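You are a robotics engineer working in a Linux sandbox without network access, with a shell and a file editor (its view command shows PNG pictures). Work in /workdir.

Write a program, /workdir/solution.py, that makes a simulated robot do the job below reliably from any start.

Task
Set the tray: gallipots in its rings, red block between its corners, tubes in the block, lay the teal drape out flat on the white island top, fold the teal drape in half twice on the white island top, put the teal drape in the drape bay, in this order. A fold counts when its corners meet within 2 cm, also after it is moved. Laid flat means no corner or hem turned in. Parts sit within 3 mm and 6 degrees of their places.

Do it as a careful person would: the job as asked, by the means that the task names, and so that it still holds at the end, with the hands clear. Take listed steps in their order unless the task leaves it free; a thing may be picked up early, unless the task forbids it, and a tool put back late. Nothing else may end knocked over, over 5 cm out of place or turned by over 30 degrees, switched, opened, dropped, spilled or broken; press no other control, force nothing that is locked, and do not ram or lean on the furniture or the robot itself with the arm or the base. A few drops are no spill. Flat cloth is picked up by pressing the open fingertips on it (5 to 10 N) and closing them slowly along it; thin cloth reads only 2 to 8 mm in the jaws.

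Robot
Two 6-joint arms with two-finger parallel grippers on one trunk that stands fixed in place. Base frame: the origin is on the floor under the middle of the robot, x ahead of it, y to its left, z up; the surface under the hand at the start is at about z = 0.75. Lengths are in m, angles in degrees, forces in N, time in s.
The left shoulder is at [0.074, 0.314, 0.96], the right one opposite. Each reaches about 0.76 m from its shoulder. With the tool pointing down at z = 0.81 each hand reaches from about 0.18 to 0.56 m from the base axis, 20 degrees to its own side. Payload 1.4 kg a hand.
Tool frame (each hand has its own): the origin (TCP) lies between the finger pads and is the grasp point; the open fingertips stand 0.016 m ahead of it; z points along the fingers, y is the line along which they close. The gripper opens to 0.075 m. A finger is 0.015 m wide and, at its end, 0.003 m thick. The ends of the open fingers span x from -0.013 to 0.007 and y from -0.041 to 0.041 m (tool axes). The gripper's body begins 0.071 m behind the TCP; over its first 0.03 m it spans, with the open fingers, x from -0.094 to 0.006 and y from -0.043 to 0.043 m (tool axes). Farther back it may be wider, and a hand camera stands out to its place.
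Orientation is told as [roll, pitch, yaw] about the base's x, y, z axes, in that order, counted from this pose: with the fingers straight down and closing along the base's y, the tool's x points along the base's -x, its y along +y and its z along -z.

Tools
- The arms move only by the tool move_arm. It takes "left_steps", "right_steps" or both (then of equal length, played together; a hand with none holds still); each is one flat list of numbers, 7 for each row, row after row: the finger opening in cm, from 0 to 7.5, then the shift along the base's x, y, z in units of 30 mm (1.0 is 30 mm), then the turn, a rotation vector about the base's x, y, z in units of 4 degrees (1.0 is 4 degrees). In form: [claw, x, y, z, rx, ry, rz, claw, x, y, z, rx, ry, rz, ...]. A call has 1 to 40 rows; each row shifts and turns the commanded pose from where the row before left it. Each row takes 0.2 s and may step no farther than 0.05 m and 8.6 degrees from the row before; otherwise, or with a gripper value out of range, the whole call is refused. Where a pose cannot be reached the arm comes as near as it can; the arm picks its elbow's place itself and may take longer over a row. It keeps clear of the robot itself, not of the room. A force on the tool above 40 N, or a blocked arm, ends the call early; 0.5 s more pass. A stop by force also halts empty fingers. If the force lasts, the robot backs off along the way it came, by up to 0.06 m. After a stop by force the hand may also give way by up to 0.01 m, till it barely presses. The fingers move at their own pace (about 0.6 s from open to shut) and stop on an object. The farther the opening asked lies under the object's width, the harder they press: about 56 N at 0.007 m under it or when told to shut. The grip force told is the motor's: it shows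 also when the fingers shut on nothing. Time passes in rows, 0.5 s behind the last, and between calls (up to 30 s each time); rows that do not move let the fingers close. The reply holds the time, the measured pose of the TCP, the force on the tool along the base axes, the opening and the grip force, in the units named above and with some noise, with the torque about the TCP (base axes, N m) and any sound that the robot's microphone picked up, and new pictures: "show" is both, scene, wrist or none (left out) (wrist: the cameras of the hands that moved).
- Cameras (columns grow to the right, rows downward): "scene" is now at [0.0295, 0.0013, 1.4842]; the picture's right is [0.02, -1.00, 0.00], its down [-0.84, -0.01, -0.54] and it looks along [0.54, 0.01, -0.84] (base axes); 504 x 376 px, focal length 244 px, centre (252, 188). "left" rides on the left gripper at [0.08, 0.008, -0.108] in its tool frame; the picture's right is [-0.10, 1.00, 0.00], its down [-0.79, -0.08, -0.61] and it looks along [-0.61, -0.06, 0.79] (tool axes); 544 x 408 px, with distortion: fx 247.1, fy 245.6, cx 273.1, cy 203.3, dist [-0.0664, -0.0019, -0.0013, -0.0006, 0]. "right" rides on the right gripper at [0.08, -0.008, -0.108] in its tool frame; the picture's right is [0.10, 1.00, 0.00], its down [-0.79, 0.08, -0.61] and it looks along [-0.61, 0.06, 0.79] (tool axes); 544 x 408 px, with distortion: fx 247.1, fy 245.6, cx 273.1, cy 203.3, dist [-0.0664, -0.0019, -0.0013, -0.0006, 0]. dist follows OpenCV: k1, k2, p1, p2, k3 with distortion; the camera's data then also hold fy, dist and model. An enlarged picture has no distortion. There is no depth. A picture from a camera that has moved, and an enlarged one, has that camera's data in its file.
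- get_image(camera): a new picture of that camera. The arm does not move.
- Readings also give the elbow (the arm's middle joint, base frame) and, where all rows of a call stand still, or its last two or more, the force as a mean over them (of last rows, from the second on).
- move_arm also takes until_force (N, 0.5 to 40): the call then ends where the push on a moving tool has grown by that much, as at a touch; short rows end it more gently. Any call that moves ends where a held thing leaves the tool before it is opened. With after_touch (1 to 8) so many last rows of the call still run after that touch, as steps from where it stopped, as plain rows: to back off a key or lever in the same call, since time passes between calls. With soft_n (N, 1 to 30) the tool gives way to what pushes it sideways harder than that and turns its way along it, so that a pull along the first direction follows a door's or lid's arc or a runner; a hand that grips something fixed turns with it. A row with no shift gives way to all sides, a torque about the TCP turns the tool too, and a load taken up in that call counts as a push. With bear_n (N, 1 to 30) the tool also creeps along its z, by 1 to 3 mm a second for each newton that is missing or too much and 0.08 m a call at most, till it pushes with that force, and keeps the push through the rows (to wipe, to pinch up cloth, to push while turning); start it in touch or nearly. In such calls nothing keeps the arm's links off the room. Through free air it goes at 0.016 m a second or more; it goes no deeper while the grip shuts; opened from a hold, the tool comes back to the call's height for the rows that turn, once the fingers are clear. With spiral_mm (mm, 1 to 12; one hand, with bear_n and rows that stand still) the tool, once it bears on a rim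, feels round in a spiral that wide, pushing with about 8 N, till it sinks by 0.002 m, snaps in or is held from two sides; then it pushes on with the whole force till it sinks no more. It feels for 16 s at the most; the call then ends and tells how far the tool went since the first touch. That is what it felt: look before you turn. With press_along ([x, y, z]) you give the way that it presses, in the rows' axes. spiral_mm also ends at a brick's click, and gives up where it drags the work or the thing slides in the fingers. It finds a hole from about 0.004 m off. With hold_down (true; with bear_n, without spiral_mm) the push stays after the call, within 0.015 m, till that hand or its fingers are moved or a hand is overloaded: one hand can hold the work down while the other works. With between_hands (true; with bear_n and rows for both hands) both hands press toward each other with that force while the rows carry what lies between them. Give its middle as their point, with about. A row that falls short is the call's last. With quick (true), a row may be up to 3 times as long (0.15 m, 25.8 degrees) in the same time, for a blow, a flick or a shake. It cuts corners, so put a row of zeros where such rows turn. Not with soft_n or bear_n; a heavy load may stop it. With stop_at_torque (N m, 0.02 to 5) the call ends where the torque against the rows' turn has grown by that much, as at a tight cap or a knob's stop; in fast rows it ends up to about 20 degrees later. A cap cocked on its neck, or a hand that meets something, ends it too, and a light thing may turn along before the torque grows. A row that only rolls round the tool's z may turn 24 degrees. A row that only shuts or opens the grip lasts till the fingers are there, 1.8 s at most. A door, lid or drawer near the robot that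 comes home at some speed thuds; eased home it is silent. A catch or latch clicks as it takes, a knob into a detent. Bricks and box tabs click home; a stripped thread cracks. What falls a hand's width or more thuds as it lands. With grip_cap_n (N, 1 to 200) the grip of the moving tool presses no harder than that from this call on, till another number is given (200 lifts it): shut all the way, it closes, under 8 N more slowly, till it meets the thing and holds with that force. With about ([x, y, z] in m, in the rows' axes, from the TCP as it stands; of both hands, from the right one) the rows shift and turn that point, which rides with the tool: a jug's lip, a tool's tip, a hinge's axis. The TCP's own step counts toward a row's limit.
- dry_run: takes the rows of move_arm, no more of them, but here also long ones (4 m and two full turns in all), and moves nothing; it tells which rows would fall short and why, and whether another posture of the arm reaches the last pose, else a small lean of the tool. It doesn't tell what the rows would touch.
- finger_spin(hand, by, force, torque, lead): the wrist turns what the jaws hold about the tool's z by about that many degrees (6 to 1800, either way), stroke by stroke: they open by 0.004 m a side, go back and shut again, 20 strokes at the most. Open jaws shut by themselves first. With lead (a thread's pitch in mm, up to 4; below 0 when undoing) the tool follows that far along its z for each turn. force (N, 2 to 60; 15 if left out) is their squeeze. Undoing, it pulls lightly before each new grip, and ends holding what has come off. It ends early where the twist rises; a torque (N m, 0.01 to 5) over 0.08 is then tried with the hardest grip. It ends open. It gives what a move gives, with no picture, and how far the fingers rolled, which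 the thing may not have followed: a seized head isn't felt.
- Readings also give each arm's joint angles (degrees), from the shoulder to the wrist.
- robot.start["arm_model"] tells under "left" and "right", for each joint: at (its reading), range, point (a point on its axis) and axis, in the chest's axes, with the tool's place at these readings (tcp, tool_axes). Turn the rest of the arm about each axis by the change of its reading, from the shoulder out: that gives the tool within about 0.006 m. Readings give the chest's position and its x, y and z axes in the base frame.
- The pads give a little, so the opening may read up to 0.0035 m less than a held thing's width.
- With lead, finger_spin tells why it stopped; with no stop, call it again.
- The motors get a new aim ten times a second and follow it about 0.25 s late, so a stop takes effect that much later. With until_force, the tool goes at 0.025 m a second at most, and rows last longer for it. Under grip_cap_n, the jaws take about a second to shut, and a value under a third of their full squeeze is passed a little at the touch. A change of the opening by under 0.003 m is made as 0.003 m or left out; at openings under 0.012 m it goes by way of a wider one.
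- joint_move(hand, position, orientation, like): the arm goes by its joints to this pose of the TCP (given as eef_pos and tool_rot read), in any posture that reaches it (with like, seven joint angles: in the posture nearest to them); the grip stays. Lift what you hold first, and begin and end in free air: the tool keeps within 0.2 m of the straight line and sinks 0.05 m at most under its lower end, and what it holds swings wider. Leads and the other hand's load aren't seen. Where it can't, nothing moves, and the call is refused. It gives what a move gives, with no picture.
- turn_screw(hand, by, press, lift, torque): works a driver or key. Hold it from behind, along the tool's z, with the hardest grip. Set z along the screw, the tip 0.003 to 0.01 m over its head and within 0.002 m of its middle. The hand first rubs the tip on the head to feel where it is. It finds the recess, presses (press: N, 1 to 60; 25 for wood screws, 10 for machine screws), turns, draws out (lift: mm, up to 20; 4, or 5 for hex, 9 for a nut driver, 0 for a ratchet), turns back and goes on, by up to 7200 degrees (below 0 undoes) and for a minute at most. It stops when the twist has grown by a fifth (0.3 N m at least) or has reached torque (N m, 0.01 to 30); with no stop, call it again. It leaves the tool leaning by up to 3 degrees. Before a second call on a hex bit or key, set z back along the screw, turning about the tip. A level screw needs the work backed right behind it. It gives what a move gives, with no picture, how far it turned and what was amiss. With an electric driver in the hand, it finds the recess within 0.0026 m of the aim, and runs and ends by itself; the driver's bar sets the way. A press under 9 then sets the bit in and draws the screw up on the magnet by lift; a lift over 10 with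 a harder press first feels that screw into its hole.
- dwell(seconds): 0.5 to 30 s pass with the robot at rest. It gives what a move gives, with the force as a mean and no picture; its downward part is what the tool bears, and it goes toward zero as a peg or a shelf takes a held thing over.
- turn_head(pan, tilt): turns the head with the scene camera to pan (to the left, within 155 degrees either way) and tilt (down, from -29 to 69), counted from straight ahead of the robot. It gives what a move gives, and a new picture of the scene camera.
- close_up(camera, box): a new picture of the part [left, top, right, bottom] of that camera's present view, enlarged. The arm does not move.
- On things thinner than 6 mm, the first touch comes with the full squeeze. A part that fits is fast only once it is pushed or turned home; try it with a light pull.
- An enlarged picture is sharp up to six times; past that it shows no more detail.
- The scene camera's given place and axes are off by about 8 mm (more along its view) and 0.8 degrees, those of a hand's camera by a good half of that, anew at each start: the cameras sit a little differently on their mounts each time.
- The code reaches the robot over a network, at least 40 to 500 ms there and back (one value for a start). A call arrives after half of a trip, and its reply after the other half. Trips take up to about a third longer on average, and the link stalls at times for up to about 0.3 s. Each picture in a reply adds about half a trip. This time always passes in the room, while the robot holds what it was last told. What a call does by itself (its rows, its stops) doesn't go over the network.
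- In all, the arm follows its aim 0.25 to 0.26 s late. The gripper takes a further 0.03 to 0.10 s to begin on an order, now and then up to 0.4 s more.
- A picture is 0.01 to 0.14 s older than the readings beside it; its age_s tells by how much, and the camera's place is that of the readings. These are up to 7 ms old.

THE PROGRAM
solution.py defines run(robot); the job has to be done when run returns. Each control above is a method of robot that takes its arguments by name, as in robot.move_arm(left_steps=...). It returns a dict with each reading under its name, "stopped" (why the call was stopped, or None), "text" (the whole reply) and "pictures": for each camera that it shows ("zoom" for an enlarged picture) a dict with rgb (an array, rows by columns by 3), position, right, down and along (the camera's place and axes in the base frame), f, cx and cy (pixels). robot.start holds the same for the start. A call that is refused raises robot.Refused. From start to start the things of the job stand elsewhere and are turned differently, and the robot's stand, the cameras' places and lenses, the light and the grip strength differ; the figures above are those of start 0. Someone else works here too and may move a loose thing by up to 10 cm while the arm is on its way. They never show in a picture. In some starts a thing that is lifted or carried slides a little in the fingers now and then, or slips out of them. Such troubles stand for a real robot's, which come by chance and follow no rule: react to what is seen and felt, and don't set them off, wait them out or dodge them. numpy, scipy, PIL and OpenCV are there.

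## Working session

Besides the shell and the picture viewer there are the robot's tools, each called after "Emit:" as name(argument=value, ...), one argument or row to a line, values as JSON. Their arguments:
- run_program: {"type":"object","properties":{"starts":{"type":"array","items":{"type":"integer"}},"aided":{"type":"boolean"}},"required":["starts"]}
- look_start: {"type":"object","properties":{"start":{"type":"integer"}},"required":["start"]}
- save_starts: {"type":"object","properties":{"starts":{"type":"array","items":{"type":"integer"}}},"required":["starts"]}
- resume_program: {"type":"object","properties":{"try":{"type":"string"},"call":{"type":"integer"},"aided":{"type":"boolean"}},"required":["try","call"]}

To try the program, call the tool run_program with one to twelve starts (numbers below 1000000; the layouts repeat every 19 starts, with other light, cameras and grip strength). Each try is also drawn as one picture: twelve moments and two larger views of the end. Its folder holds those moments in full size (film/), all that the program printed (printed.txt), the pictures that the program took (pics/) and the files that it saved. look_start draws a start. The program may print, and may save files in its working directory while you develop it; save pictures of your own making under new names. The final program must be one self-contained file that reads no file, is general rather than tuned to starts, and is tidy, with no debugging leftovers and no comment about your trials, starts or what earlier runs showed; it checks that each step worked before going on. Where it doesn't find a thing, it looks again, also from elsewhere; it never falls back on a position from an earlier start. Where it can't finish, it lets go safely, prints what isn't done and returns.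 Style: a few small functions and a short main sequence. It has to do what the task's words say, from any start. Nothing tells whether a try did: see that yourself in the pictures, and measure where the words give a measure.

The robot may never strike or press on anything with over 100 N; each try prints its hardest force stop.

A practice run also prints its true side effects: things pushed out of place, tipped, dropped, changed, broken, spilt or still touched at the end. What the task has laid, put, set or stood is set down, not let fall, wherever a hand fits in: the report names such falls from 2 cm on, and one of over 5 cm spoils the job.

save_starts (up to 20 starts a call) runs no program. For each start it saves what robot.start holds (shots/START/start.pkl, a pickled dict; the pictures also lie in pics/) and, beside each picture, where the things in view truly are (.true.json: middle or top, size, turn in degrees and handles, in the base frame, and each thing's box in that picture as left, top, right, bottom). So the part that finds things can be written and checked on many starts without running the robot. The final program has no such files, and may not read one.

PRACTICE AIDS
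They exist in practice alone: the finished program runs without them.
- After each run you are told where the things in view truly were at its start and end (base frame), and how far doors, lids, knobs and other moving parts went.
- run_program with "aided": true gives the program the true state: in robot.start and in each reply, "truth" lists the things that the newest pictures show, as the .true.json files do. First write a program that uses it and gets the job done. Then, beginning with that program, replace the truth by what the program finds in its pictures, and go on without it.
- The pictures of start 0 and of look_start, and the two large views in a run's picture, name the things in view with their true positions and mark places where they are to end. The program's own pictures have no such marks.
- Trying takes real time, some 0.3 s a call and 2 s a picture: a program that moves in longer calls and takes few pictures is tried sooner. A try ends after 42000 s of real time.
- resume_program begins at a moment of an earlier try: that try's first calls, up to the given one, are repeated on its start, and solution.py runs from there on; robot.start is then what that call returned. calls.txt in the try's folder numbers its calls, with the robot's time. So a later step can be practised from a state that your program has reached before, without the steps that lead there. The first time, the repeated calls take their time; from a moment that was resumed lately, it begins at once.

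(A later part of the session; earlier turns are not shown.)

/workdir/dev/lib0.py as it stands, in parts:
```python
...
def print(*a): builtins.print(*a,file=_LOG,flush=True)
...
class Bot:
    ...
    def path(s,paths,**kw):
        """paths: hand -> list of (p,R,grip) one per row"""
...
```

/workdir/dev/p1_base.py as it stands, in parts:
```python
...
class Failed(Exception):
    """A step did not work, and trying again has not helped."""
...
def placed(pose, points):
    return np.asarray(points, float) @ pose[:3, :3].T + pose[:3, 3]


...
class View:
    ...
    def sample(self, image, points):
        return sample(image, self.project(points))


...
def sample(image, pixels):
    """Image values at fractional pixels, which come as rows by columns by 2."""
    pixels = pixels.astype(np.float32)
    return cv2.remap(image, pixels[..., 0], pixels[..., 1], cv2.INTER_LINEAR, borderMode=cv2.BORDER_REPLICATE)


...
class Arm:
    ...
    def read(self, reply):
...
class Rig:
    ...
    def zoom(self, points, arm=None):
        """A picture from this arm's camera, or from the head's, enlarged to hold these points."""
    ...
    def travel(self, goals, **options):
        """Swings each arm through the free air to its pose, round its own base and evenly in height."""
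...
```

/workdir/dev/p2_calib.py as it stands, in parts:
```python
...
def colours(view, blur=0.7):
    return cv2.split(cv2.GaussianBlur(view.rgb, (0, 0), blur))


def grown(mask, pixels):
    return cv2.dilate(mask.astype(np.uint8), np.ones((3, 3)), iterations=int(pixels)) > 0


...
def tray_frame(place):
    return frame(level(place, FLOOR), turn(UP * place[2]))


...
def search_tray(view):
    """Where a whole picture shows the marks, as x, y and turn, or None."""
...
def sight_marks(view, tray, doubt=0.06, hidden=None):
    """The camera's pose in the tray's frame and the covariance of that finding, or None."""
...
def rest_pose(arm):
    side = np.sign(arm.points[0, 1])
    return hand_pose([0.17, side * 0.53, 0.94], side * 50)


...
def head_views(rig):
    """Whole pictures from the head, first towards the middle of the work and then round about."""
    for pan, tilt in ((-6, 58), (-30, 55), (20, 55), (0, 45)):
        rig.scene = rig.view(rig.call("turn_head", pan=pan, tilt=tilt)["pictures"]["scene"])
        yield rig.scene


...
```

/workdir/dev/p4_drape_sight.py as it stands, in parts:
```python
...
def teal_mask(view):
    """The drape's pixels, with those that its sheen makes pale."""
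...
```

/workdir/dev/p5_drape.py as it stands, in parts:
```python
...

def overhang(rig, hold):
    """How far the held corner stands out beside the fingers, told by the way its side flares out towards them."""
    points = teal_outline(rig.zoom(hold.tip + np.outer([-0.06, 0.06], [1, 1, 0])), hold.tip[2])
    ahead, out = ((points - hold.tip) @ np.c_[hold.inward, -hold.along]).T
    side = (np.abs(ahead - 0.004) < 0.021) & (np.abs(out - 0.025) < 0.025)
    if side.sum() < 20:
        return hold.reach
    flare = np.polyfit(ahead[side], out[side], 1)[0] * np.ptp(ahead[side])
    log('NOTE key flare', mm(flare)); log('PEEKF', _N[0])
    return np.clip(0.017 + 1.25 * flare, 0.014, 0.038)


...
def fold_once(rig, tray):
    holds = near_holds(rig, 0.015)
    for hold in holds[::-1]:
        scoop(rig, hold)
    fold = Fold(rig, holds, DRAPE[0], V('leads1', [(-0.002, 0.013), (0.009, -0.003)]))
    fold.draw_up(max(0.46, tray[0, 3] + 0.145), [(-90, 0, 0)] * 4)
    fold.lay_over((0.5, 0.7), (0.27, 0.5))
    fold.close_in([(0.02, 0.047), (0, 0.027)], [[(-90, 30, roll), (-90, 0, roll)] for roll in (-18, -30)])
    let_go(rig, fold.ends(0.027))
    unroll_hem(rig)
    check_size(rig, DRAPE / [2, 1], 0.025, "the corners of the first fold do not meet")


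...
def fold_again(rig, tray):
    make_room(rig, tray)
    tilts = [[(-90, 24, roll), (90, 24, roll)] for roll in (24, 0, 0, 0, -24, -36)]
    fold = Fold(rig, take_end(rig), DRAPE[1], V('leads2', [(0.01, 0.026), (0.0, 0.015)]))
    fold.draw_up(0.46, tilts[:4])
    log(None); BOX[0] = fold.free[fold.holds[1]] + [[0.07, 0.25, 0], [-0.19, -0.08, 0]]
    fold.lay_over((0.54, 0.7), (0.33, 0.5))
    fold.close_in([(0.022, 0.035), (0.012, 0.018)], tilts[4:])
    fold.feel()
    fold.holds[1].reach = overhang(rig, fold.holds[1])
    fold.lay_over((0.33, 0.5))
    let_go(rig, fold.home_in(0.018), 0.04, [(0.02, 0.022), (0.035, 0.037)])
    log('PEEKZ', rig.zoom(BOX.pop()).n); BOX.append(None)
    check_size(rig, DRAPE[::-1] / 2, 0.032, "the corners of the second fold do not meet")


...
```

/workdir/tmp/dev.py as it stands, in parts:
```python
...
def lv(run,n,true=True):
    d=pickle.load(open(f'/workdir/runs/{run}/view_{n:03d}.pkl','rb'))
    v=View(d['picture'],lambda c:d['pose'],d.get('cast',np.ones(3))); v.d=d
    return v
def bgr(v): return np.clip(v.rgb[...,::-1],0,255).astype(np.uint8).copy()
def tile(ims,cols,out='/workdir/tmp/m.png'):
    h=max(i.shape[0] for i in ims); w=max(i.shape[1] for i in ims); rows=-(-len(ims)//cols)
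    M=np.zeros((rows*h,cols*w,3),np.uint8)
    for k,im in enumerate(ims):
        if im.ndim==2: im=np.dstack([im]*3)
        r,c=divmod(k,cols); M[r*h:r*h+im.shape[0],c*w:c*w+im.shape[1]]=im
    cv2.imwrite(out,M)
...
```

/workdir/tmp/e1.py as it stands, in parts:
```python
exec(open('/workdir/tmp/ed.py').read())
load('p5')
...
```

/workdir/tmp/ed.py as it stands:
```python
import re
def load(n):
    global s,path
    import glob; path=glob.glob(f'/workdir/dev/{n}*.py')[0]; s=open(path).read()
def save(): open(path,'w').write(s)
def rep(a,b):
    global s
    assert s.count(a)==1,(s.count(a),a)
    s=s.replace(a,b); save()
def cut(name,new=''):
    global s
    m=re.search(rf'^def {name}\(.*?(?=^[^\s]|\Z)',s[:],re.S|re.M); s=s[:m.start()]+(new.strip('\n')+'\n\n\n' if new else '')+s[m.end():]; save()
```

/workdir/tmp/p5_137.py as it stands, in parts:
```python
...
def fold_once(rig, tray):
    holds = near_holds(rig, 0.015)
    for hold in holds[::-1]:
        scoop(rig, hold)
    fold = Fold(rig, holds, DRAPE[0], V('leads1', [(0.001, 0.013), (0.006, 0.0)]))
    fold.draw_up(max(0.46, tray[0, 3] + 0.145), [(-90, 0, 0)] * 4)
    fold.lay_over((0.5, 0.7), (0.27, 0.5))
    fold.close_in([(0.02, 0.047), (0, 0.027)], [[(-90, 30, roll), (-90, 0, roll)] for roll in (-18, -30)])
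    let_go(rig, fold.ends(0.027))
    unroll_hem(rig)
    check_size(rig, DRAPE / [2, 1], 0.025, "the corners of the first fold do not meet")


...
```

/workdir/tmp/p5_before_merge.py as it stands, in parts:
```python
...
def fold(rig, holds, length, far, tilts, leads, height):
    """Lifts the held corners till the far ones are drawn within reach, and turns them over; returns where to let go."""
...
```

```bash
cd /workdir && cat dev/p2_calib.py
```

```text
# ---------------------------------------------------------------- outlines and shapes

def colours(view, blur=0.7):
    return cv2.split(cv2.GaussianBlur(view.rgb, (0, 0), blur))


def grown(mask, pixels):
    return cv2.dilate(mask.astype(np.uint8), np.ones((3, 3)), iterations=int(pixels)) > 0


def blobs(mask, least=10):
    """The connected parts of a mask, largest first."""
    count, labels, stats, _ = cv2.connectedComponentsWithStats(mask.astype(np.uint8))
    areas = stats[1:, cv2.CC_STAT_AREA]
    return [labels == index + 1 for index in np.argsort(-areas)[:40] if areas[index] >= least]


def pixels_of(mask):
    return np.argwhere(mask)[:, ::-1]


def outline(view, mask, shade):
    """Pixels round a mask, each moved to where the shade rises most steeply outwards."""
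    contours = cv2.findContours(mask.astype(np.uint8), cv2.RETR_LIST, cv2.CHAIN_APPROX_NONE)[0]
    pixels = np.vstack([contour[:, 0] for contour in contours if len(contour) > 10] + [np.zeros((0, 2), int)])
    if not len(pixels):
        return pixels
    pixels = pixels[::1 + len(pixels) // 1500]
    soft = cv2.GaussianBlur(mask.astype(np.float32), (0, 0), 1.2)
    slope = np.stack([cv2.Sobel(soft, -1, 1, 0), cv2.Sobel(soft, -1, 0, 1)], axis=-1)
    out = -unit(slope[pixels[:, 1], pixels[:, 0]] + 1e-6)
    steps = np.arange(-2.5, 4.1, 0.25)
    profile = sample(shade, pixels[:, None] + out[:, None] * steps[:, None])
    rise = profile[:, 4:] - profile[:, :-4]
    best, top = rise.argmax(1), rise.max(1)
    weight = np.maximum(rise - 0.6 * top[:, None], 0) * (np.abs(np.arange(rise.shape[1]) - best[:, None]) < 7)
    pixels = pixels + out * (weight @ steps[2:-2] / (weight.sum(1) + 1e-9))[:, None]
    return pixels[(top > 6) & (best > 0) & (best < rise.shape[1] - 1) & view.shows(pixels)]


def box_distance(x, y, half_x, half_y):
    dx, dy = np.abs(x) - half_x, np.abs(y) - half_y
    return np.hypot(np.maximum(dx, 0), np.maximum(dy, 0)) + np.minimum(np.maximum(dx, dy), 0)


def robust_fit(misses, start, sizes, scales):
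    """Least squares that heeds outliers less and less."""
    for scale in scales:
        fit = least_squares(misses, start, loss="cauchy", f_scale=scale, x_scale=sizes, max_nfev=30)
        start = fit.x
    return fit


# ---------------------------------------------------------------- the tray's blue marks

# The tray's frame lies on its floor, in the middle of the row of marks, x towards the drape bay.
RINGS = np.array([[0, 0.0894, 0], [0, 0.0194, 0]])
CORNERS = np.array([0, -0.0738, 0])
MARK_HEIGHT = 0.006
BAY = np.array([0.186, 0, 0])
BAY_HALF = 0.12
TRAY_RIM = np.array([[-0.057, 0.13, 0.016], [-0.057, -0.13, 0.016], [0.313, -0.13, 0.016], [0.313, 0.13, 0.016]])


def marks_distance(points):
    """Distance of tray points from the rings and corners, which both widen towards their tops."""
    x, y, z = points.T
    flare = 0.0016 * np.maximum(0, 2 * z / MARK_HEIGHT - 1)
    radius = np.minimum(*[np.hypot(x, y - ring[1]) for ring in RINGS])
    x, y = np.abs(x) - 0.0199, np.abs(y - CORNERS[1]) - 0.0341
    wall, leg = (0.0031 - flare) / 2, 0.00665
    return np.minimum.reduce([np.maximum(radius - 0.0249, 0.0208 + flare - radius),
                              box_distance(x + wall, y + leg, wall, leg), box_distance(x + leg, y + wall, leg, wall)])


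def marks_misses(camera, rays):
    """How far rays from a camera, posed in the tray's frame, are from grazing the marks."""
    rays = rays @ camera[:3, :3].T
    return np.min([marks_distance(meet_level(camera[:3, 3], rays, z)) for z in np.linspace(0, MARK_HEIGHT, 5)], axis=0)


def blue_mask(view):
    red, green, blue = colours(view)
    blueness = (blue - red) / (blue + red + 8)
    sure = (blueness > 0.28) & (blue > green * 1.15) & (blue - red > 20)
    maybe = ((blueness > 0.17) & (blue > green * 1.05)) | (red < 22)
    return cv2.morphologyEx((maybe & grown(sure, max(3, view.lens[0, 0] / 60))).astype(np.uint8),
                            cv2.MORPH_CLOSE, np.ones((3, 3))) > 0


def tray_frame(place):
    return frame(level(place, FLOOR), turn(UP * place[2]))


def grid_of(xs, ys, z):
    return np.stack([*np.meshgrid(xs, ys, indexing="ij"), np.full((len(xs), len(ys)), z)], axis=-1)


def search_tray(view):
    """Where a whole picture shows the marks, as x, y and turn, or None."""
    red, _, blue = colours(view, 0.5)
    grid = grid_of(np.arange(0.1, 0.75, 0.002), np.arange(-0.5, 0.65, 0.002), FLOOR + MARK_HEIGHT / 2)
    blueness = view.sample(np.clip((blue - red) / (blue + red + 30), 0, 0.3), grid)
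    patch = grid_of(np.arange(-35, 36) * 0.002, np.arange(-70, 71) * 0.002, 0.0)
    best = (0.45, None)
    for yaw in np.radians(np.arange(-30, 31, 3)):
        marks = marks_distance(patch.reshape(-1, 3) @ turn(UP * yaw)).reshape(patch.shape[:2]) < 0.0005
        match = cv2.matchTemplate(blueness, cv2.GaussianBlur(marks.astype(np.float32), (0, 0), 1.3),
                                  cv2.TM_CCOEFF_NORMED)
        row, column = np.unravel_index(match.argmax(), match.shape)
        if match.max() > best[0]:
            best = (match.max(), np.r_[grid[row + 35, column + 70, :2], yaw])
    return best[1]


def sight_marks(view, tray, doubt=0.06, hidden=None):
    """The camera's pose in the tray's frame and the covariance of that finding, or None."""
    pixels = outline(view, blue_mask(view), view.rgb[..., 0] * 0.8 + view.rgb[..., 1] * 0.2)
    if hidden is not None:
        pixels = pixels[~hidden[tuple(np.round(pixels).astype(int).T[::-1])]]
    guess, rays = np.linalg.inv(tray) @ view.pose, view.local_rays(pixels)
    points = meet_level(guess[:3, 3], rays @ guess[:3, :3].T, 0.003)
    near = marks_distance(points) < doubt + 0.005
    rays, points = rays[near], points[near][::1 + near.sum() // 100]
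    if len(rays) < 120:
        return None

    def camera(twist):
        return frame(twist[:3], turn(twist[3:])) @ guess

    def misses(twist, skip, stiffness):
        pose = camera(twist)
        return np.r_[marks_misses(pose, rays[::skip]) * guess[2, 3] / pose[2, 3], twist[2:] * [4, 1, 1, 1] * stiffness]

    def mismatch(twist):
        return np.clip(marks_distance(points @ turn(twist[3:]).T + twist[:3]), 0, 0.006).sum()
    shifts, starts = np.arange(-doubt, doubt + 1e-6, 0.005), []
    for start in sorted((np.array([x, y, 0, 0, 0, yaw * doubt]) for x in shifts for y in shifts for yaw in (-1.2, 0, 1.2)),
                        key=mismatch):
        if len(starts) < 3 and all(np.linalg.norm((start - other)[:2]) > 0.012 for other in starts):
            starts.append(start)
    sizes = [0.002] * 3 + [0.02] * 3
    rough = min((robust_fit(lambda twist: misses(twist, 4, 0.002 / doubt), start, sizes, [0.006, 0.002])
                 for start in starts), key=lambda fit: fit.cost)
    fit = robust_fit(lambda twist: misses(twist, 1, 0.0003 / doubt), rough.x, sizes, [0.001, 0.0004])
    blur = max(0.0007, 0.8 * np.linalg.norm(guess[:3, 3]) / view.lens[0, 0])
    if np.percentile(np.abs(fit.fun), 70) > blur or np.linalg.norm(fit.x[3:]) > 0.17 + doubt or abs(fit.x[2]) > 0.02 + doubt:
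        return None
    return camera(fit.x), np.linalg.inv(fit.jac.T @ fit.jac + 1e-9 * np.eye(6)) * 0.0008 ** 2


def sight_fingertips(view, arm):
    """Rays to the two open fingertips in the camera's axes, or None."""
    shade, tips = cv2.GaussianBlur(view.rgb.max(2), (0, 0), 0.7), []
    for column, row in view.project(placed(arm.pose, FINGERTIPS)).astype(int):
        part = cv2.resize(shade[row - 35:row + 45, column - 30:column + 30], None, fx=4, fy=4,
                          interpolation=cv2.INTER_CUBIC)
        dark, bright = np.percentile(part[-40:], 15), np.median(part[:60])
        finger = [blob for blob in blobs(part < dark + 0.4 * (bright - dark)) if blob[-1].any()]
        if bright < 2 * dark or not finger:
            return None
        columns, rows = pixels_of(finger[0]).T
        tips.append([column - 30.4 + columns[rows < rows.min() + 8].mean() / 4, row - 35.4 + rows.min() / 4])
    return unit(view.local_rays(tips))


FINGERTIPS = np.array([[0.003, 0.0392, 0.0155], [0.003, -0.0392, 0.0155]])
ARM_DOUBT = np.r_[np.radians([0.6, 0.6, 0.8, 3, 3, 3]), [0.005] * 3, np.radians([0.45] * 3)]
HEAD_DOUBT = np.r_[0.006, 0.006, 0.012, np.radians([0.8] * 3)]
SIGHT_DOUBT = np.r_[[0.001] * 3, np.radians([0.2] * 3)]


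def calibrate(rig, place, sightings, fingertips):
    """Finds the tray's place and the errors of arms and cameras that agree with all sightings."""
    owners = {rig.left: slice(3, 15), rig.right: slice(15, 27), None: slice(27, 33)}
    doubts = np.r_[ARM_DOUBT, ARM_DOUBT, HEAD_DOUBT]
    weights = [np.linalg.cholesky(np.linalg.inv(spread + np.diag(SIGHT_DOUBT ** 2))).T for *_, spread in sightings]

    def misses(values):
        found = [values[3:] / doubts]
        for (arm, view, camera, _), weight in zip(sightings, weights):
            twist = np.linalg.inv(tray_frame(values)) @ view.correct(view.told, values[owners[arm]])
            found.append(weight @ gap(np.eye(4), twist @ np.linalg.inv(camera)))
        for arm, on_tool, rays in fingertips:
            mount = values[owners[arm]][6:]
            expected = placed(np.linalg.inv(shifted(on_tool, mount[:3], mount[3:])), FINGERTIPS)
            found.append(np.ravel(unit(expected) - rays) / 0.003)
        return np.concatenate(found)
    values = least_squares(misses, np.r_[place, np.zeros(30)], loss="soft_l1", f_scale=2, x_scale=0.01).x
    for arm in rig.arms:
        arm.offsets, arm.mount = np.split(values[owners[arm]], 2)
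    rig.head_errors = values[owners[None]]
    rig.scene.refresh()
    return tray_frame(values)


def rest_pose(arm):
    side = np.sign(arm.points[0, 1])
    return hand_pose([0.17, side * 0.53, 0.94], side * 50)


def viewing_pose(point, yaw, lean, distance):
    """A hand pose from which the camera sees the point above the fingertips."""
    pose = hand_pose(point, yaw, lean)
    eye, sight = np.array([0.08, 0, -0.108]), unit(np.array([-0.22, 0, 0.97]))
    return shifted(pose, -pose[:3, :3] @ (eye + sight * distance))


def head_views(rig):
    """Whole pictures from the head, first towards the middle of the work and then round about."""
    for pan, tilt in ((-6, 58), (-30, 55), (20, 55), (0, 45)):
        rig.scene = rig.view(rig.call("turn_head", pan=pan, tilt=tilt)["pictures"]["scene"])
        yield rig.scene


def get_bearings(rig):
    """Finds the tray, and learns from its marks how the cameras and the hands really stand."""
    rig.travel({arm: rest_pose(arm) for arm in rig.arms})
    place = next((place for place in map(search_tray, head_views(rig)) if place is not None), None)
    if place is None:
        raise Failed("the tray's marks were not found")
    tray, sightings, fingertips = tray_frame(place), [], []
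    view = rig.zoom(placed(tray, [[-0.04, 0.14, 0], [0.04, -0.14, 0]]))
    seen = sight_marks(view, tray, 0.015)
    if not seen:
        raise Failed("the tray's marks were not made out")
    sightings.append((None, view, *seen))
    for arm in rig.arms:
        wanted, middle = len(sightings) + 4, arm.bearing(tray[:3, 3]) * 0.7
        for yaw, lean, distance in ((-40, 10, 0.24), (0, 0, 0.18), (40, 15, 0.22), (0, 28, 0.2),
                                    (-20, 20, 0.26), (20, 10, 0.26)):
            poses = (viewing_pose(placed(tray, [0, -0.002 * more, 0]), middle + yaw, lean + more, distance)
                     for more in range(0, 36, 4))
            pose = next((pose for pose in poses if arm.reaches(pose)), None)
            if pose is None:
                continue
            rig.travel({arm: pose})
            view = rig.look(arm)
            seen, tips = sight_marks(view, tray), sight_fingertips(view, arm)
            if seen:
                sightings.append((arm, view, *seen))
            if tips is not None:
                fingertips.append((arm, np.linalg.inv(arm.told) @ view.told, tips))
            if len(sightings) == wanted:
                break
        if len(sightings) < wanted - 2:
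            raise Failed(f"the {arm.side} hand's camera did not find the tray's marks")
        rig.travel({arm: rest_pose(arm)})
    return calibrate(rig, place, sightings, fingertips)
```

```bash
cd /workdir && cat tmp/dev.py; ls runs/138_start145 | head -30; cat runs/138_start145/log.txt | head -20; cat dev/dbg.py | head -150
```

```text
import sys,glob,pickle,numpy as np,cv2
np.set_printoptions(precision=4,suppress=True,linewidth=200)
src=''.join(open(f).read() for f in sorted(glob.glob('/workdir/dev/p[0-9]_*.py')))
exec(compile(src,'sol','exec'),globals())
def lv(run,n,true=True):
    d=pickle.load(open(f'/workdir/runs/{run}/view_{n:03d}.pkl','rb'))
    v=View(d['picture'],lambda c:d['pose'],d.get('cast',np.ones(3))); v.d=d
    return v
def bgr(v): return np.clip(v.rgb[...,::-1],0,255).astype(np.uint8).copy()
def tile(ims,cols,out='/workdir/tmp/m.png'):
    h=max(i.shape[0] for i in ims); w=max(i.shape[1] for i in ims); rows=-(-len(ims)//cols)
    M=np.zeros((rows*h,cols*w,3),np.uint8)
    for k,im in enumerate(ims):
        if im.ndim==2: im=np.dstack([im]*3)
        r,c=divmod(k,cols); M[r*h:r*h+im.shape[0],c*w:c*w+im.shape[1]]=im
    cv2.imwrite(out,M)
def dots(im,px,col=(0,0,255),sc=1,r=0):
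    for p in np.reshape(px,(-1,2)):
        q=(p+0.5)*sc-0.5
        if r: cv2.circle(im,(int(round(q[0])),int(round(q[1]))),r,col,1)
        elif 0<=round(q[1])<im.shape[0] and 0<=round(q[0])<im.shape[1]: im[int(round(q[1])),int(round(q[0]))]=col
    return im

def mkarm(d):
    d=dict(obstacles=np.zeros((0,4)))|d
    a=Arm.__new__(Arm); a.__dict__.update(d); return a
def arm_of(v): return mkarm(v.d['state'][0 if v.d['side']=='left' else 1])
def views(run): return sorted(int(f.split('_')[-1][:-4]) for f in glob.glob(f'/workdir/runs/{run}/view_*.pkl'))
calls.txt
film
film.png
log.txt
pics
printed.txt
solution.py
view_000.pkl
view_002.pkl
view_003.pkl
NOTE key V 1
#1 move_arm t=4.1 | l n=17 at [0.1699 0.5296 0.9399] err [-0.1 -0.4 -0.1][-0.   0.1 -0.1  0.2 -0.2 -0.3] F[-0.1  0.5  1.2] w=0.0749 g=0.0 | r n=17 at [ 0.1669 -0.5292  0.9397] err [-3.1  0.8 -0.3][ 0.  -0.3  0.5 -0.   0.9 -0.1] F[ 0.4 -0.5 -0.1] w=0.0749 g=0.1 
#2 turn_head t=5.4 {'pan': -6, 'tilt': 58}
#3 close_up t=None {'camera': 'scene', 'box': [274, 121, 358, 184]}
NOTE FAILED Failed("the tray's marks were not made out") [('run', 1933), ('get_bearings', 684)]
#4 move_arm t=6.4 | r n=1 at [ 0.1665 -0.5295  0.9397] err [-0.5 -0.2  0. ][-0.1 -0.   0.  -0.   0.1 -0. ] F[ 1.5 -1.6  0. ] w=0.0749 g=0.0 
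#5 move_arm t=7.2 | r n=1 at [ 0.1694 -0.5288  0.9397] err [-0.6  1.2 -0.3][ 0.1 -0.1  0.2  0.   0.2  0.1] F[-1.4  2.2 -0.7] w=0.0749 g=0.0 
#6 move_arm t=8.1 | l n=1 at [0.1698 0.5293 0.9401] err [-0.  -0.3  0.1][ 0.  -0.1  0.   0.   0.   0.1] F[-1.6 -0.6 -0.1] w=0.0749 g=0.2 
#7 move_arm t=8.9 | l n=1 at [0.1699 0.5305 0.94  ] err [-0.1  0.5 -0. ][ 0.1  0.  -0.  -0.   0.2 -0. ] F[0.4 0.5 0.8] w=0.0749 g=0.0 

# ---- development only
import builtins, pickle, time, sys
np.set_printoptions(precision=4,suppress=True,linewidth=200)
_LOG=open("log.txt","w")
def log(*a):
    if a[0] is not None: builtins.print(*a,file=_LOG,flush=True)
QUALITY=[]
def quality(spare): QUALITY[:] = np.round(spare).astype(int).tolist()
TRUTH={}
_call=Rig.call
_N=[0]
_T=[time.process_time()]
def call(self,tool,**kw):
    cpu=time.process_time()-_T[0]
    r=_call(self,tool,**kw); _N[0]+=1; _T[0]=time.process_time()
    if r.get('truth'):
        names={t['name'] for t in r['truth']}
        for n in names: TRUTH[n]=[t for t in r['truth'] if t['name']==n]
    s=f"#{_N[0]} {tool} t={r.get('time')}"+(f" cpu={cpu:.1f}" if cpu>1 else '')
    for a in self.arms:
        if a.side+'_steps' in kw:
            e=''
            if hasattr(a,'goal'): e='err '+str(((a.forward(a.angles)[0]-a.forward(a.goal)[0])[:3,3]*1000).round(1))+str(np.degrees(a.angles-a.goal).round(1))
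            s+=f" | {a.side[0]} n={len(kw[a.side+'_steps'])//7} at {a.point} {e} F{a.force} w={a.width} g={r[a.side+'_grasp_force']}"
    s+=' '+str({k:v for k,v in kw.items() if not k.endswith('_steps')} or '')
    extra=[l for l in r['text'].split('\n') if not l.startswith(('time','left_','right_','chest','head','left joints','right joints')) and 'times; it has' not in l]
    log(s,*extra)
    return r
Rig.call=call
_view=Rig.view
VIEWS=[]
def view(self,picture,arm=None):
    v=_view(self,picture,arm); v.n=_N[0]
    pickle.dump(dict(n=_N[0],picture={k:x for k,x in picture.items()},pose=v.pose,side=arm and arm.side,tool=arm.pose if arm else None,width=arm.width if arm else None,arms=[a.pose for a in self.arms],state=[{k:x for k,x in a.__dict__.items()} for a in self.arms],head=self.head_errors,cast=self.casts[arm.side if arm else 'scene'],truth=dict(TRUTH)),open(f'view_{_N[0]:03d}.pkl','wb'))
    return v
Rig.view=view
def dump(rig,name,**extra):
    pickle.dump(dict(arms=[{k:v for k,v in a.__dict__.items()} for a in rig.arms],head=rig.head_errors,casts=rig.casts,eyes=[(rig.eyes[a][0].pose,rig.eyes[a][0].lens,rig.eyes[a][0].dist,rig.eyes[a][0].size,rig.eyes[a][1]) for a in rig.arms],n=_N[0],**extra),open(name+'.pkl','wb'))
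    log('DUMP',name,'at call',_N[0])
def drape_truth(rig):
    t=TRUTH.get('teal drape')
    if t: log('DRAPE',{k:v for k,v in t[0].items() if k not in('name','corners')}); return np.array(t[0]['own_corners'])

def restore(robot):
    import base64
    sts=[pickle.loads(base64.b64decode(x)) for x in STATE]
    st=min(sts,key=lambda st:sum(np.abs(np.radians(robot.start[d['side']+'_joint angles'])[JOINTS]-d['angles']).sum() for d in st['arms'])+abs(st['time']-robot.start['time'])*(0.01 if st['time'] else 0))
    rig=Rig.__new__(Rig); rig.robot=robot; rig.arms=[]
    for d in st['arms']:
        a=Arm.__new__(Arm); a.obstacles=np.zeros((0,4)); a.__dict__.update(d); rig.arms.append(a)
    rig.left,rig.right=rig.arms; rig.head_errors=st['head']; _N[0]=st['n']
    rig.casts=st.get('casts') or {c:np.ones(3) for c in('scene','left','right')}
    rig.eyes={}
    for a,e in zip(rig.arms,st.get('eyes',[None,None])):
        if e is None: rig.eyes[a]=(rig.look(a),a.pose); continue
        v=View.__new__(View); v.pose,v.lens,v.dist,v.size=e[:4]; rig.eyes[a]=(v,e[4])
    rig.look()
    return rig,st
def corners(rig=None):
    if not TRUTH: return np.zeros((4,3))
    if rig: rig.look()
    t=TRUTH['teal drape'][0]; c=np.array(t['own_corners'])
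    log('DRAPE',(c[:,:3]*1000).round().astype(int).tolist(),{k:v for k,v in t.items() if k not in('name','corners','own_corners','box','centre','size')})
    return c
def snap(rig,pts=None):
    c=corners(rig) if pts is None else pts
    m=np.array(TRUTH['teal drape'][0]['centre']); pts=np.vstack([c,m])
    return rig.zoom(np.vstack([pts+[0.06,0.06,0],pts-[0.06,0.06,0]]))

_clear=Rig.clearance
def clearance(self,aims):
    c=_clear(self,aims)
    if c<0.03: log('NOTE key clearance',round(c,3))
    for a,L in aims.items():
        ob=min(ball_gap(a.hull(q+a.offsets),a.obstacles[a.obstacles[:,2]>TOP+0.015]) for q in L)
        if ob<0.004: log('NOTE key obstacle',a.side[0],round(ob,3),_N[0]+1)
    return c
Rig.clearance=clearance
def again(rig,hold,free):
    v=rig.look(hold.arm); log('PEEKF',v.n)
    c=sight_corner(teal_outline(v), free[hold], hold.along, -hold.inward, 0.03)
    return None if c is None else mm((c-free[hold])[:2])
```

```bash
cd /workdir && cat > tmp/u1.py <<'E'
exec(open('/workdir/tmp/dev.py').read())
def log(*a): pass
v=lv('138_start145',2)
print(v.d['cast'])
red, green, blue = colours(v, 0.5)
b=np.clip((blue - red) / (blue + red + 30), 0, 0.3)
b2=b*~grown(teal_mask(v),2)
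tile([cv2.resize(i,None,fx=1.5,fy=1.5) for i in [bgr(v),(b*800).astype(np.uint8),(b2*800).astype(np.uint8),teal_mask(v).astype(np.uint8)*255]],2)
print(search_tray(v))
E
python3 tmp/u1.py
```

```text
[0.968  0.9912 1.0409]
[ 0.616  -0.332  -0.2618]
```

View /workdir/tmp/m.png

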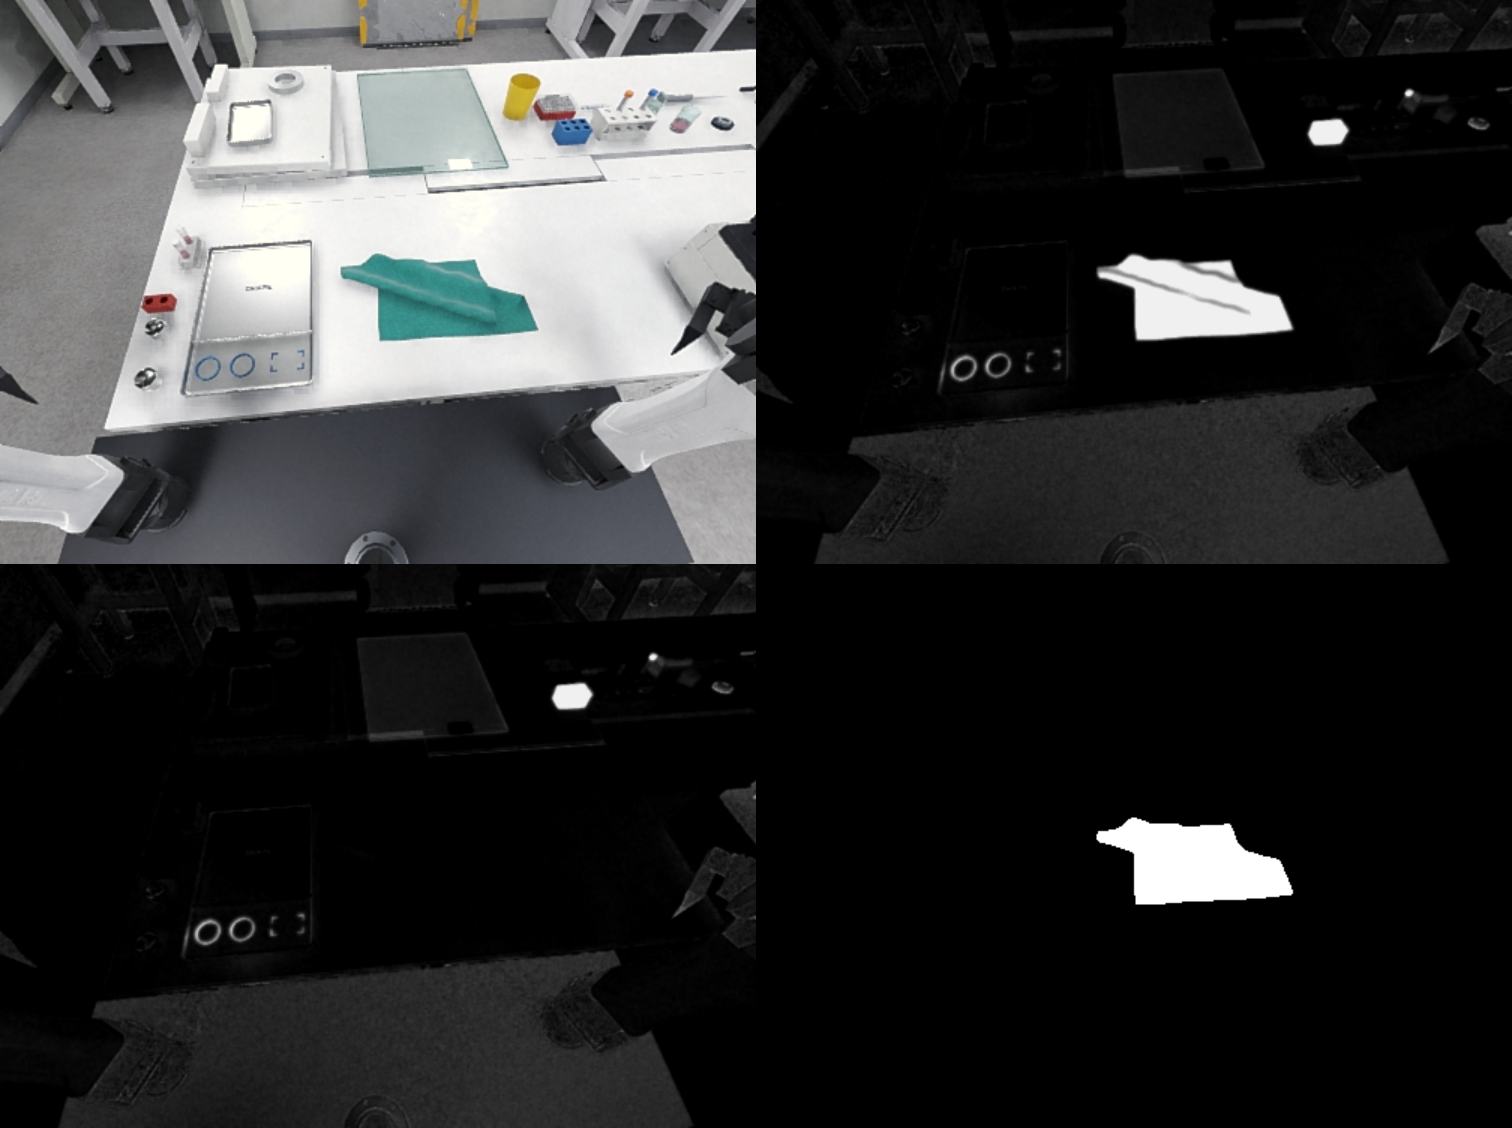

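```bash
cd /workdir && cat > tmp/e.py <<'E'
exec(open('tmp/ed.py').read())
load('p2')
rep('''    blueness = view.sample(np.clip((blue - red) / (blue + red + 30), 0, 0.3), grid)
''','''    blueness = view.sample(np.clip((blue - red) / (blue + red + 30), 0, 0.3), grid)
    blueness[::2, ::2] += 0.01  # a little grain, so that blank parts match nothing
''')
rep('''def get_bearings(rig):
    """Finds the tray, and learns from its marks how the cameras and the hands really stand."""
    rig.travel({arm: rest_pose(arm) for arm in rig.arms})
    place = next((place for place in map(search_tray, head_views(rig)) if place is not None), None)
    if place is None:
        raise Failed("the tray's marks were not found")
    tray, sightings, fingertips = tray_frame(place), [], []
    view = rig.zoom(placed(tray, [[-0.04, 0.14, 0], [0.04, -0.14, 0]]))
    seen = sight_marks(view, tray, 0.015)
    if not seen:
        raise Failed("the tray's marks were not made out")
    sightings.append((None, view, *seen))
''','''def find_tray(rig):
    """The tray's rough place, and the head's sighting of its marks."""
    for place in map(search_tray, head_views(rig)):
        if place is not None:
            view = rig.zoom(placed(tray_frame(place), [[-0.04, 0.14, 0], [0.04, -0.14, 0]]))
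            seen = sight_marks(view, tray_frame(place), 0.015)
            if seen:
                return place, (None, view, *seen)
    raise Failed("the tray's marks were not found")


def get_bearings(rig):
    """Finds the tray, and learns from its marks how the cameras and the hands really stand."""
    rig.travel({arm: rest_pose(arm) for arm in rig.arms})
    place, sighting = find_tray(rig)
    tray, sightings, fingertips = tray_frame(place), [sighting], []
''')
load('p5')
cut('overhang')
rep('''    fold.holds[1].reach = overhang(rig, fold.holds[1])
''','')
rep("[(-0.002, 0.013), (0.009, -0.003)]","[(0.001, 0.013), (0.006, 0.0)]")
E
python3 tmp/e.py
cat > tmp/u1.py <<'E'
exec(open('/workdir/tmp/dev.py').read())
def log(*a): pass
import os
for r in sorted(glob.glob('runs/13[2378]_*')):
    r=r[5:]
    if os.path.exists(f'runs/{r}/view_002.pkl'):
        v=lv(r,2); print(r,search_tray(v))
E
python3 tmp/u1.py; cat tmp/t59.py; sed -n 150,260p dev/dbg.py; cat dev/d0.py dev/e45.py
```

```text
132_start126 [0.29  0.214 0.   ]
132_start127 [0.304 0.232 0.   ]
132_start128 [0.302 0.094 0.   ]
132_start129 [0.298 0.076 0.   ]
132_start130 [0.288 0.172 0.   ]
132_start131 [0.302 0.18  0.   ]
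132_start132 [0.31 0.18 0.  ]
132_start133 [0.304 0.188 0.   ]
132_start134 [0.304 0.188 0.   ]
132_start135 [0.298 0.128 0.   ]
132_start136 [0.35  0.228 0.   ]
132_start137 [0.35  0.124 0.   ]
137_start138 [0.366 0.238 0.   ]
137_start139 [0.36  0.232 0.   ]
137_start140 [0.362 0.22  0.   ]
137_start141 [0.322 0.198 0.   ]
137_start142 [0.298 0.066 0.   ]
137_start143 [0.346 0.124 0.   ]
137_start144 [0.304 0.234 0.   ]
137_start145 [0.304 0.232 0.   ]
137_start146 [0.306 0.24  0.   ]
137_start147 [0.294 0.084 0.   ]
137_start148 [0.294 0.072 0.   ]
137_start149 [0.294 0.176 0.   ]
138_start110 [0.308 0.078 0.   ]
138_start116 [0.304 0.12  0.   ]
138_start119 [0.336 0.236 0.   ]
138_start120 [0.354 0.216 0.   ]
138_start122 [0.302 0.178 0.   ]
138_start124 [0.36  0.144 0.   ]
138_start143 [0.346 0.124 0.   ]
138_start144 [0.304 0.234 0.   ]
138_start145 [0.304 0.232 0.   ]
138_start148 [0.294 0.072 0.   ]
138_start149 [0.294 0.176 0.   ]
138_start98 [0.348 0.236 0.   ]
# the second landing, stage by stage
exec(open('/workdir/tmp/dev.py').read())
import re,warnings; warnings.simplefilter('ignore')
def log(*a): pass
np.set_printoptions(precision=0); R=[]
for d in sorted(sum((glob.glob(f'/workdir/runs/{r}*') for r in sys.argv[1:]),[])):
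    run=d.split('/')[-1]; T=open(d+'/log.txt').read()
    if 'PEEKR' not in T or 'NOTE fold_again' not in T or run=='138_start110': continue
    n0=int(re.findall(r'PEEKE (\d+)',T)[-1]); n1=int(re.findall(r'PEEKR (\d+)',T)[-1])
    L=[v for v in (lv(run,k) for k in views(run) if n0<k<=n1) if v.d['side']=='right']; L=[L[2],L[3],L[4],L[-1]]
    C=np.array([v.d['truth']['teal drape'][0]['own_corners'] for v in L])[:,:,:3]*1000
    tips=np.array([placed(v.d['tool'],[0,0,.016]) for v in L]); tool=L[-1].d['tool']; w=unit(level(tool[:3,1],0)); w*=np.sign(w[0]); al=np.cross(UP,w); M=np.c_[w,al]
    F=np.array(eval(re.findall(r'DRAPE (\[\[.*?\]\])',T[:T.index('NOTE fold_again')])[-1]))
    m=np.array([((c[1]+c[2])/2-c[3])@M for c in [*C,F]]); o=[]
    for v,t,k in zip(L,tips,(.076,.076,.029,.029)):
        p=teal_outline(v); p=p[apart(p,t+w*k-al*.023)<.06]; o.append((t-p[(p@(al-0.5*w)).argmin()])@M*1000)
    o=np.array(o); u=(teal_outline(lv(run,int(re.findall(r'PEEKG (\d+)',T)[3])),tips[1][2])-tips[1])@np.c_[w,-al]*1000; u=u[(np.abs(u[:,0]-4)<21)&(np.abs(u[:,1]-25)<25)]
    fl=np.polyfit(*u.T,1)[0]*np.ptp(u[:,0])
    print(run.replace('start',''),'oy',o[:,1],'my',m[:,1],'my-oy',m[:,1]-o[[0,1,2,3,3],1],'drift',np.diff(C[:,3]@al),np.diff(C[:,3]@w),'b',(F[1]-F[2])@M,'ox',o[:,0],'mx',m[3:,0],'fl',round(fl),round(u[:,1].max()))
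    R.append(np.r_[m[4,1]-o[1:,1],m[4,1]-(o[1,1]+o[3,1])/2,m[4,0]-o[3,0],m[4,0]-o[3,0]-(F[0]-F[3])@w/2,fl,u[:,1].max(),(F[1]-F[2])@al])
R=np.array(R); np.set_printoptions(precision=1); print(R.mean(0),R.std(0)); print(np.corrcoef(R.T)[6:])
FREE=[None]; BOX=[None]; P={}
def V(name,default): return P.get(name,default)
NAMES={GALLIPOT:'steel gallipot',BLOCK:'red tube block',TUBE:'flushing tube'}
def check(part,tray,pose):
    if not TRUTH: return
    O=level(np.array(TRUTH['transfer tray'][0]['centre'])+[-0.1277,-0.0012,0],FLOOR); c=placed(np.linalg.inv(tray)@pose,UP*part.size[2]/2)
    if part is TUBE: O=np.array(TRUTH['red tube block'][0]['centre'])-UP*0.014-CORNERS
    t=min(TRUTH[NAMES[part]],key=lambda t:np.linalg.norm(t['centre']-O-c))
    log('NOTE    true-est',((t['centre']-O-c)*1000).round(1),'tilt',t['tilt'])
def failed():
    import traceback; e=sys.exc_info()[1]; log('NOTE FAILED',repr(e),[(fr.name,fr.lineno) for fr in traceback.extract_tb(e.__traceback__)])
def guarded(f):
    def run(robot):
        try: f(robot)
        except Exception: failed()
    return run
def mm(v): return (np.asarray(v)*1000).round().astype(int).tolist()
FOUR=((0,3),(1,3),(2,3)); TWO=((0,3),(1,2))
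def pairs(rig,name,ps=TWO):
    if not TRUTH: return
    c=corners(rig); log('NOTE',name,[mm(c[a]-c[b]) for a,b in ps],'max',int(1000*max(np.linalg.norm(c[a]-c[b]) for a,b in (ps if len(ps)==2 else [(i,j) for i in range(4) for j in range(i)]))))
def note_free(hold,corner,free):
    if not TRUTH: return
    c=np.array(TRUTH['teal drape'][0]['own_corners']); true=c[np.linalg.norm(c-free[hold],axis=1).argmin()]
    log('NOTE free',hold.arm.side,None if corner is None else (mm((corner-free[hold])[:2]),mm((corner-true)[:2])))
def note_release(rig,ends):
    if TRUTH: corners(rig)
    f=FREE[0]; FREE[0]=None
    if BOX[0] is not None: log('PEEKM', rig.zoom(BOX[0]).n); log('PEEKR', rig.look(rig.right).n)
    log('NOTE release',[(mm(h.tip-(f[h] if f else 0)),'took',mm([h.taken,h.reach]),'z',h.arm.pose[:3,2].round(2).tolist(),'y',h.arm.pose[:3,1].round(2).tolist()) for h in ends])
def peek(rig,arm):
    if TRUTH: log('PEEKW',rig.zoom(placed(arm.pose,[[0,0.06,0.05],[0,-0.06,0.05],[0,0,-0.03]]),arm).n)
def hang(rig):
    if TRUTH:
        c=corners(rig); m=c[:2].mean(0); log('NOTE key hang',mm(c[:2,2]-TOP),'C',mm(c[2]-level(c[1],TOP)),'D',mm(c[3]-level(c[0],TOP))); log('PEEKH',_N[0])
def stage(rig,tray,name):
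    name='turned' if name=='turn_strip' else name
    ps=dict(lay_flat=((0,1),(3,2)),fold_once=TWO,turned=TWO,fold_again=FOUR,fold_strip=FOUR,stow=FOUR).get(name)
    if ps:
        if name=='stow': survey_drape(rig)
        if name!='lay_flat': log('PEEK',_N[0])
        pairs(None,name,ps)
    dump(rig,name,tray=tray)
def set_tubes(rig,tray):
    for arm in rig.arms: arm.obstacles = np.vstack([rim_balls(tray), *(part.balls(tray @ frame(place)) for part, place in PLACES)]) + [0, 0, 0, 0.003]
def resumed(robot):
    rig,st=restore(robot); return rig,st['tray'],st['name']
def chain(rig,tray,*steps):
    for f in steps: f(rig,tray); stage(rig,tray,f.__name__)
LAYOUTS={0: [0.434, -0.245], 1: [0.413, -0.225], 2: [0.353, -0.274], 3: [0.429, -0.178], 4: [0.443, -0.259], 5: [0.461, -0.187], 6: [0.432, -0.176], 7: [0.428, -0.198], 8: [0.418, -0.247], 9: [0.462, -0.344], 10: [0.485, -0.261], 11: [0.469, -0.171], 12: [0.436, -0.18], 13: [0.36, -0.146], 14: [0.379, -0.332], 15: [0.414, -0.339], 16: [0.407, -0.274], 17: [0.376, -0.252], 18: [0.411, -0.253]}
def layout(robot):
    c=np.array([t for t in robot.start['truth'] if t['name']=='teal drape'][0]['centre'][:2])
    return min(LAYOUTS,key=lambda k:np.linalg.norm(c-LAYOUTS[k]))
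main=run; run=guarded(main)
def peek_held(fold):
    h=fold.holds[1]
    if fold.length<0.4: log('PEEKG',fold.rig.zoom(h.tip+np.outer([-0.06,0.06],[1,1,0])).n)
JOB[0]=('x',set_tubes); P['play']=0.04
@guarded
def run(robot):
    log('NOTE key V',len(P)); main(robot)
```

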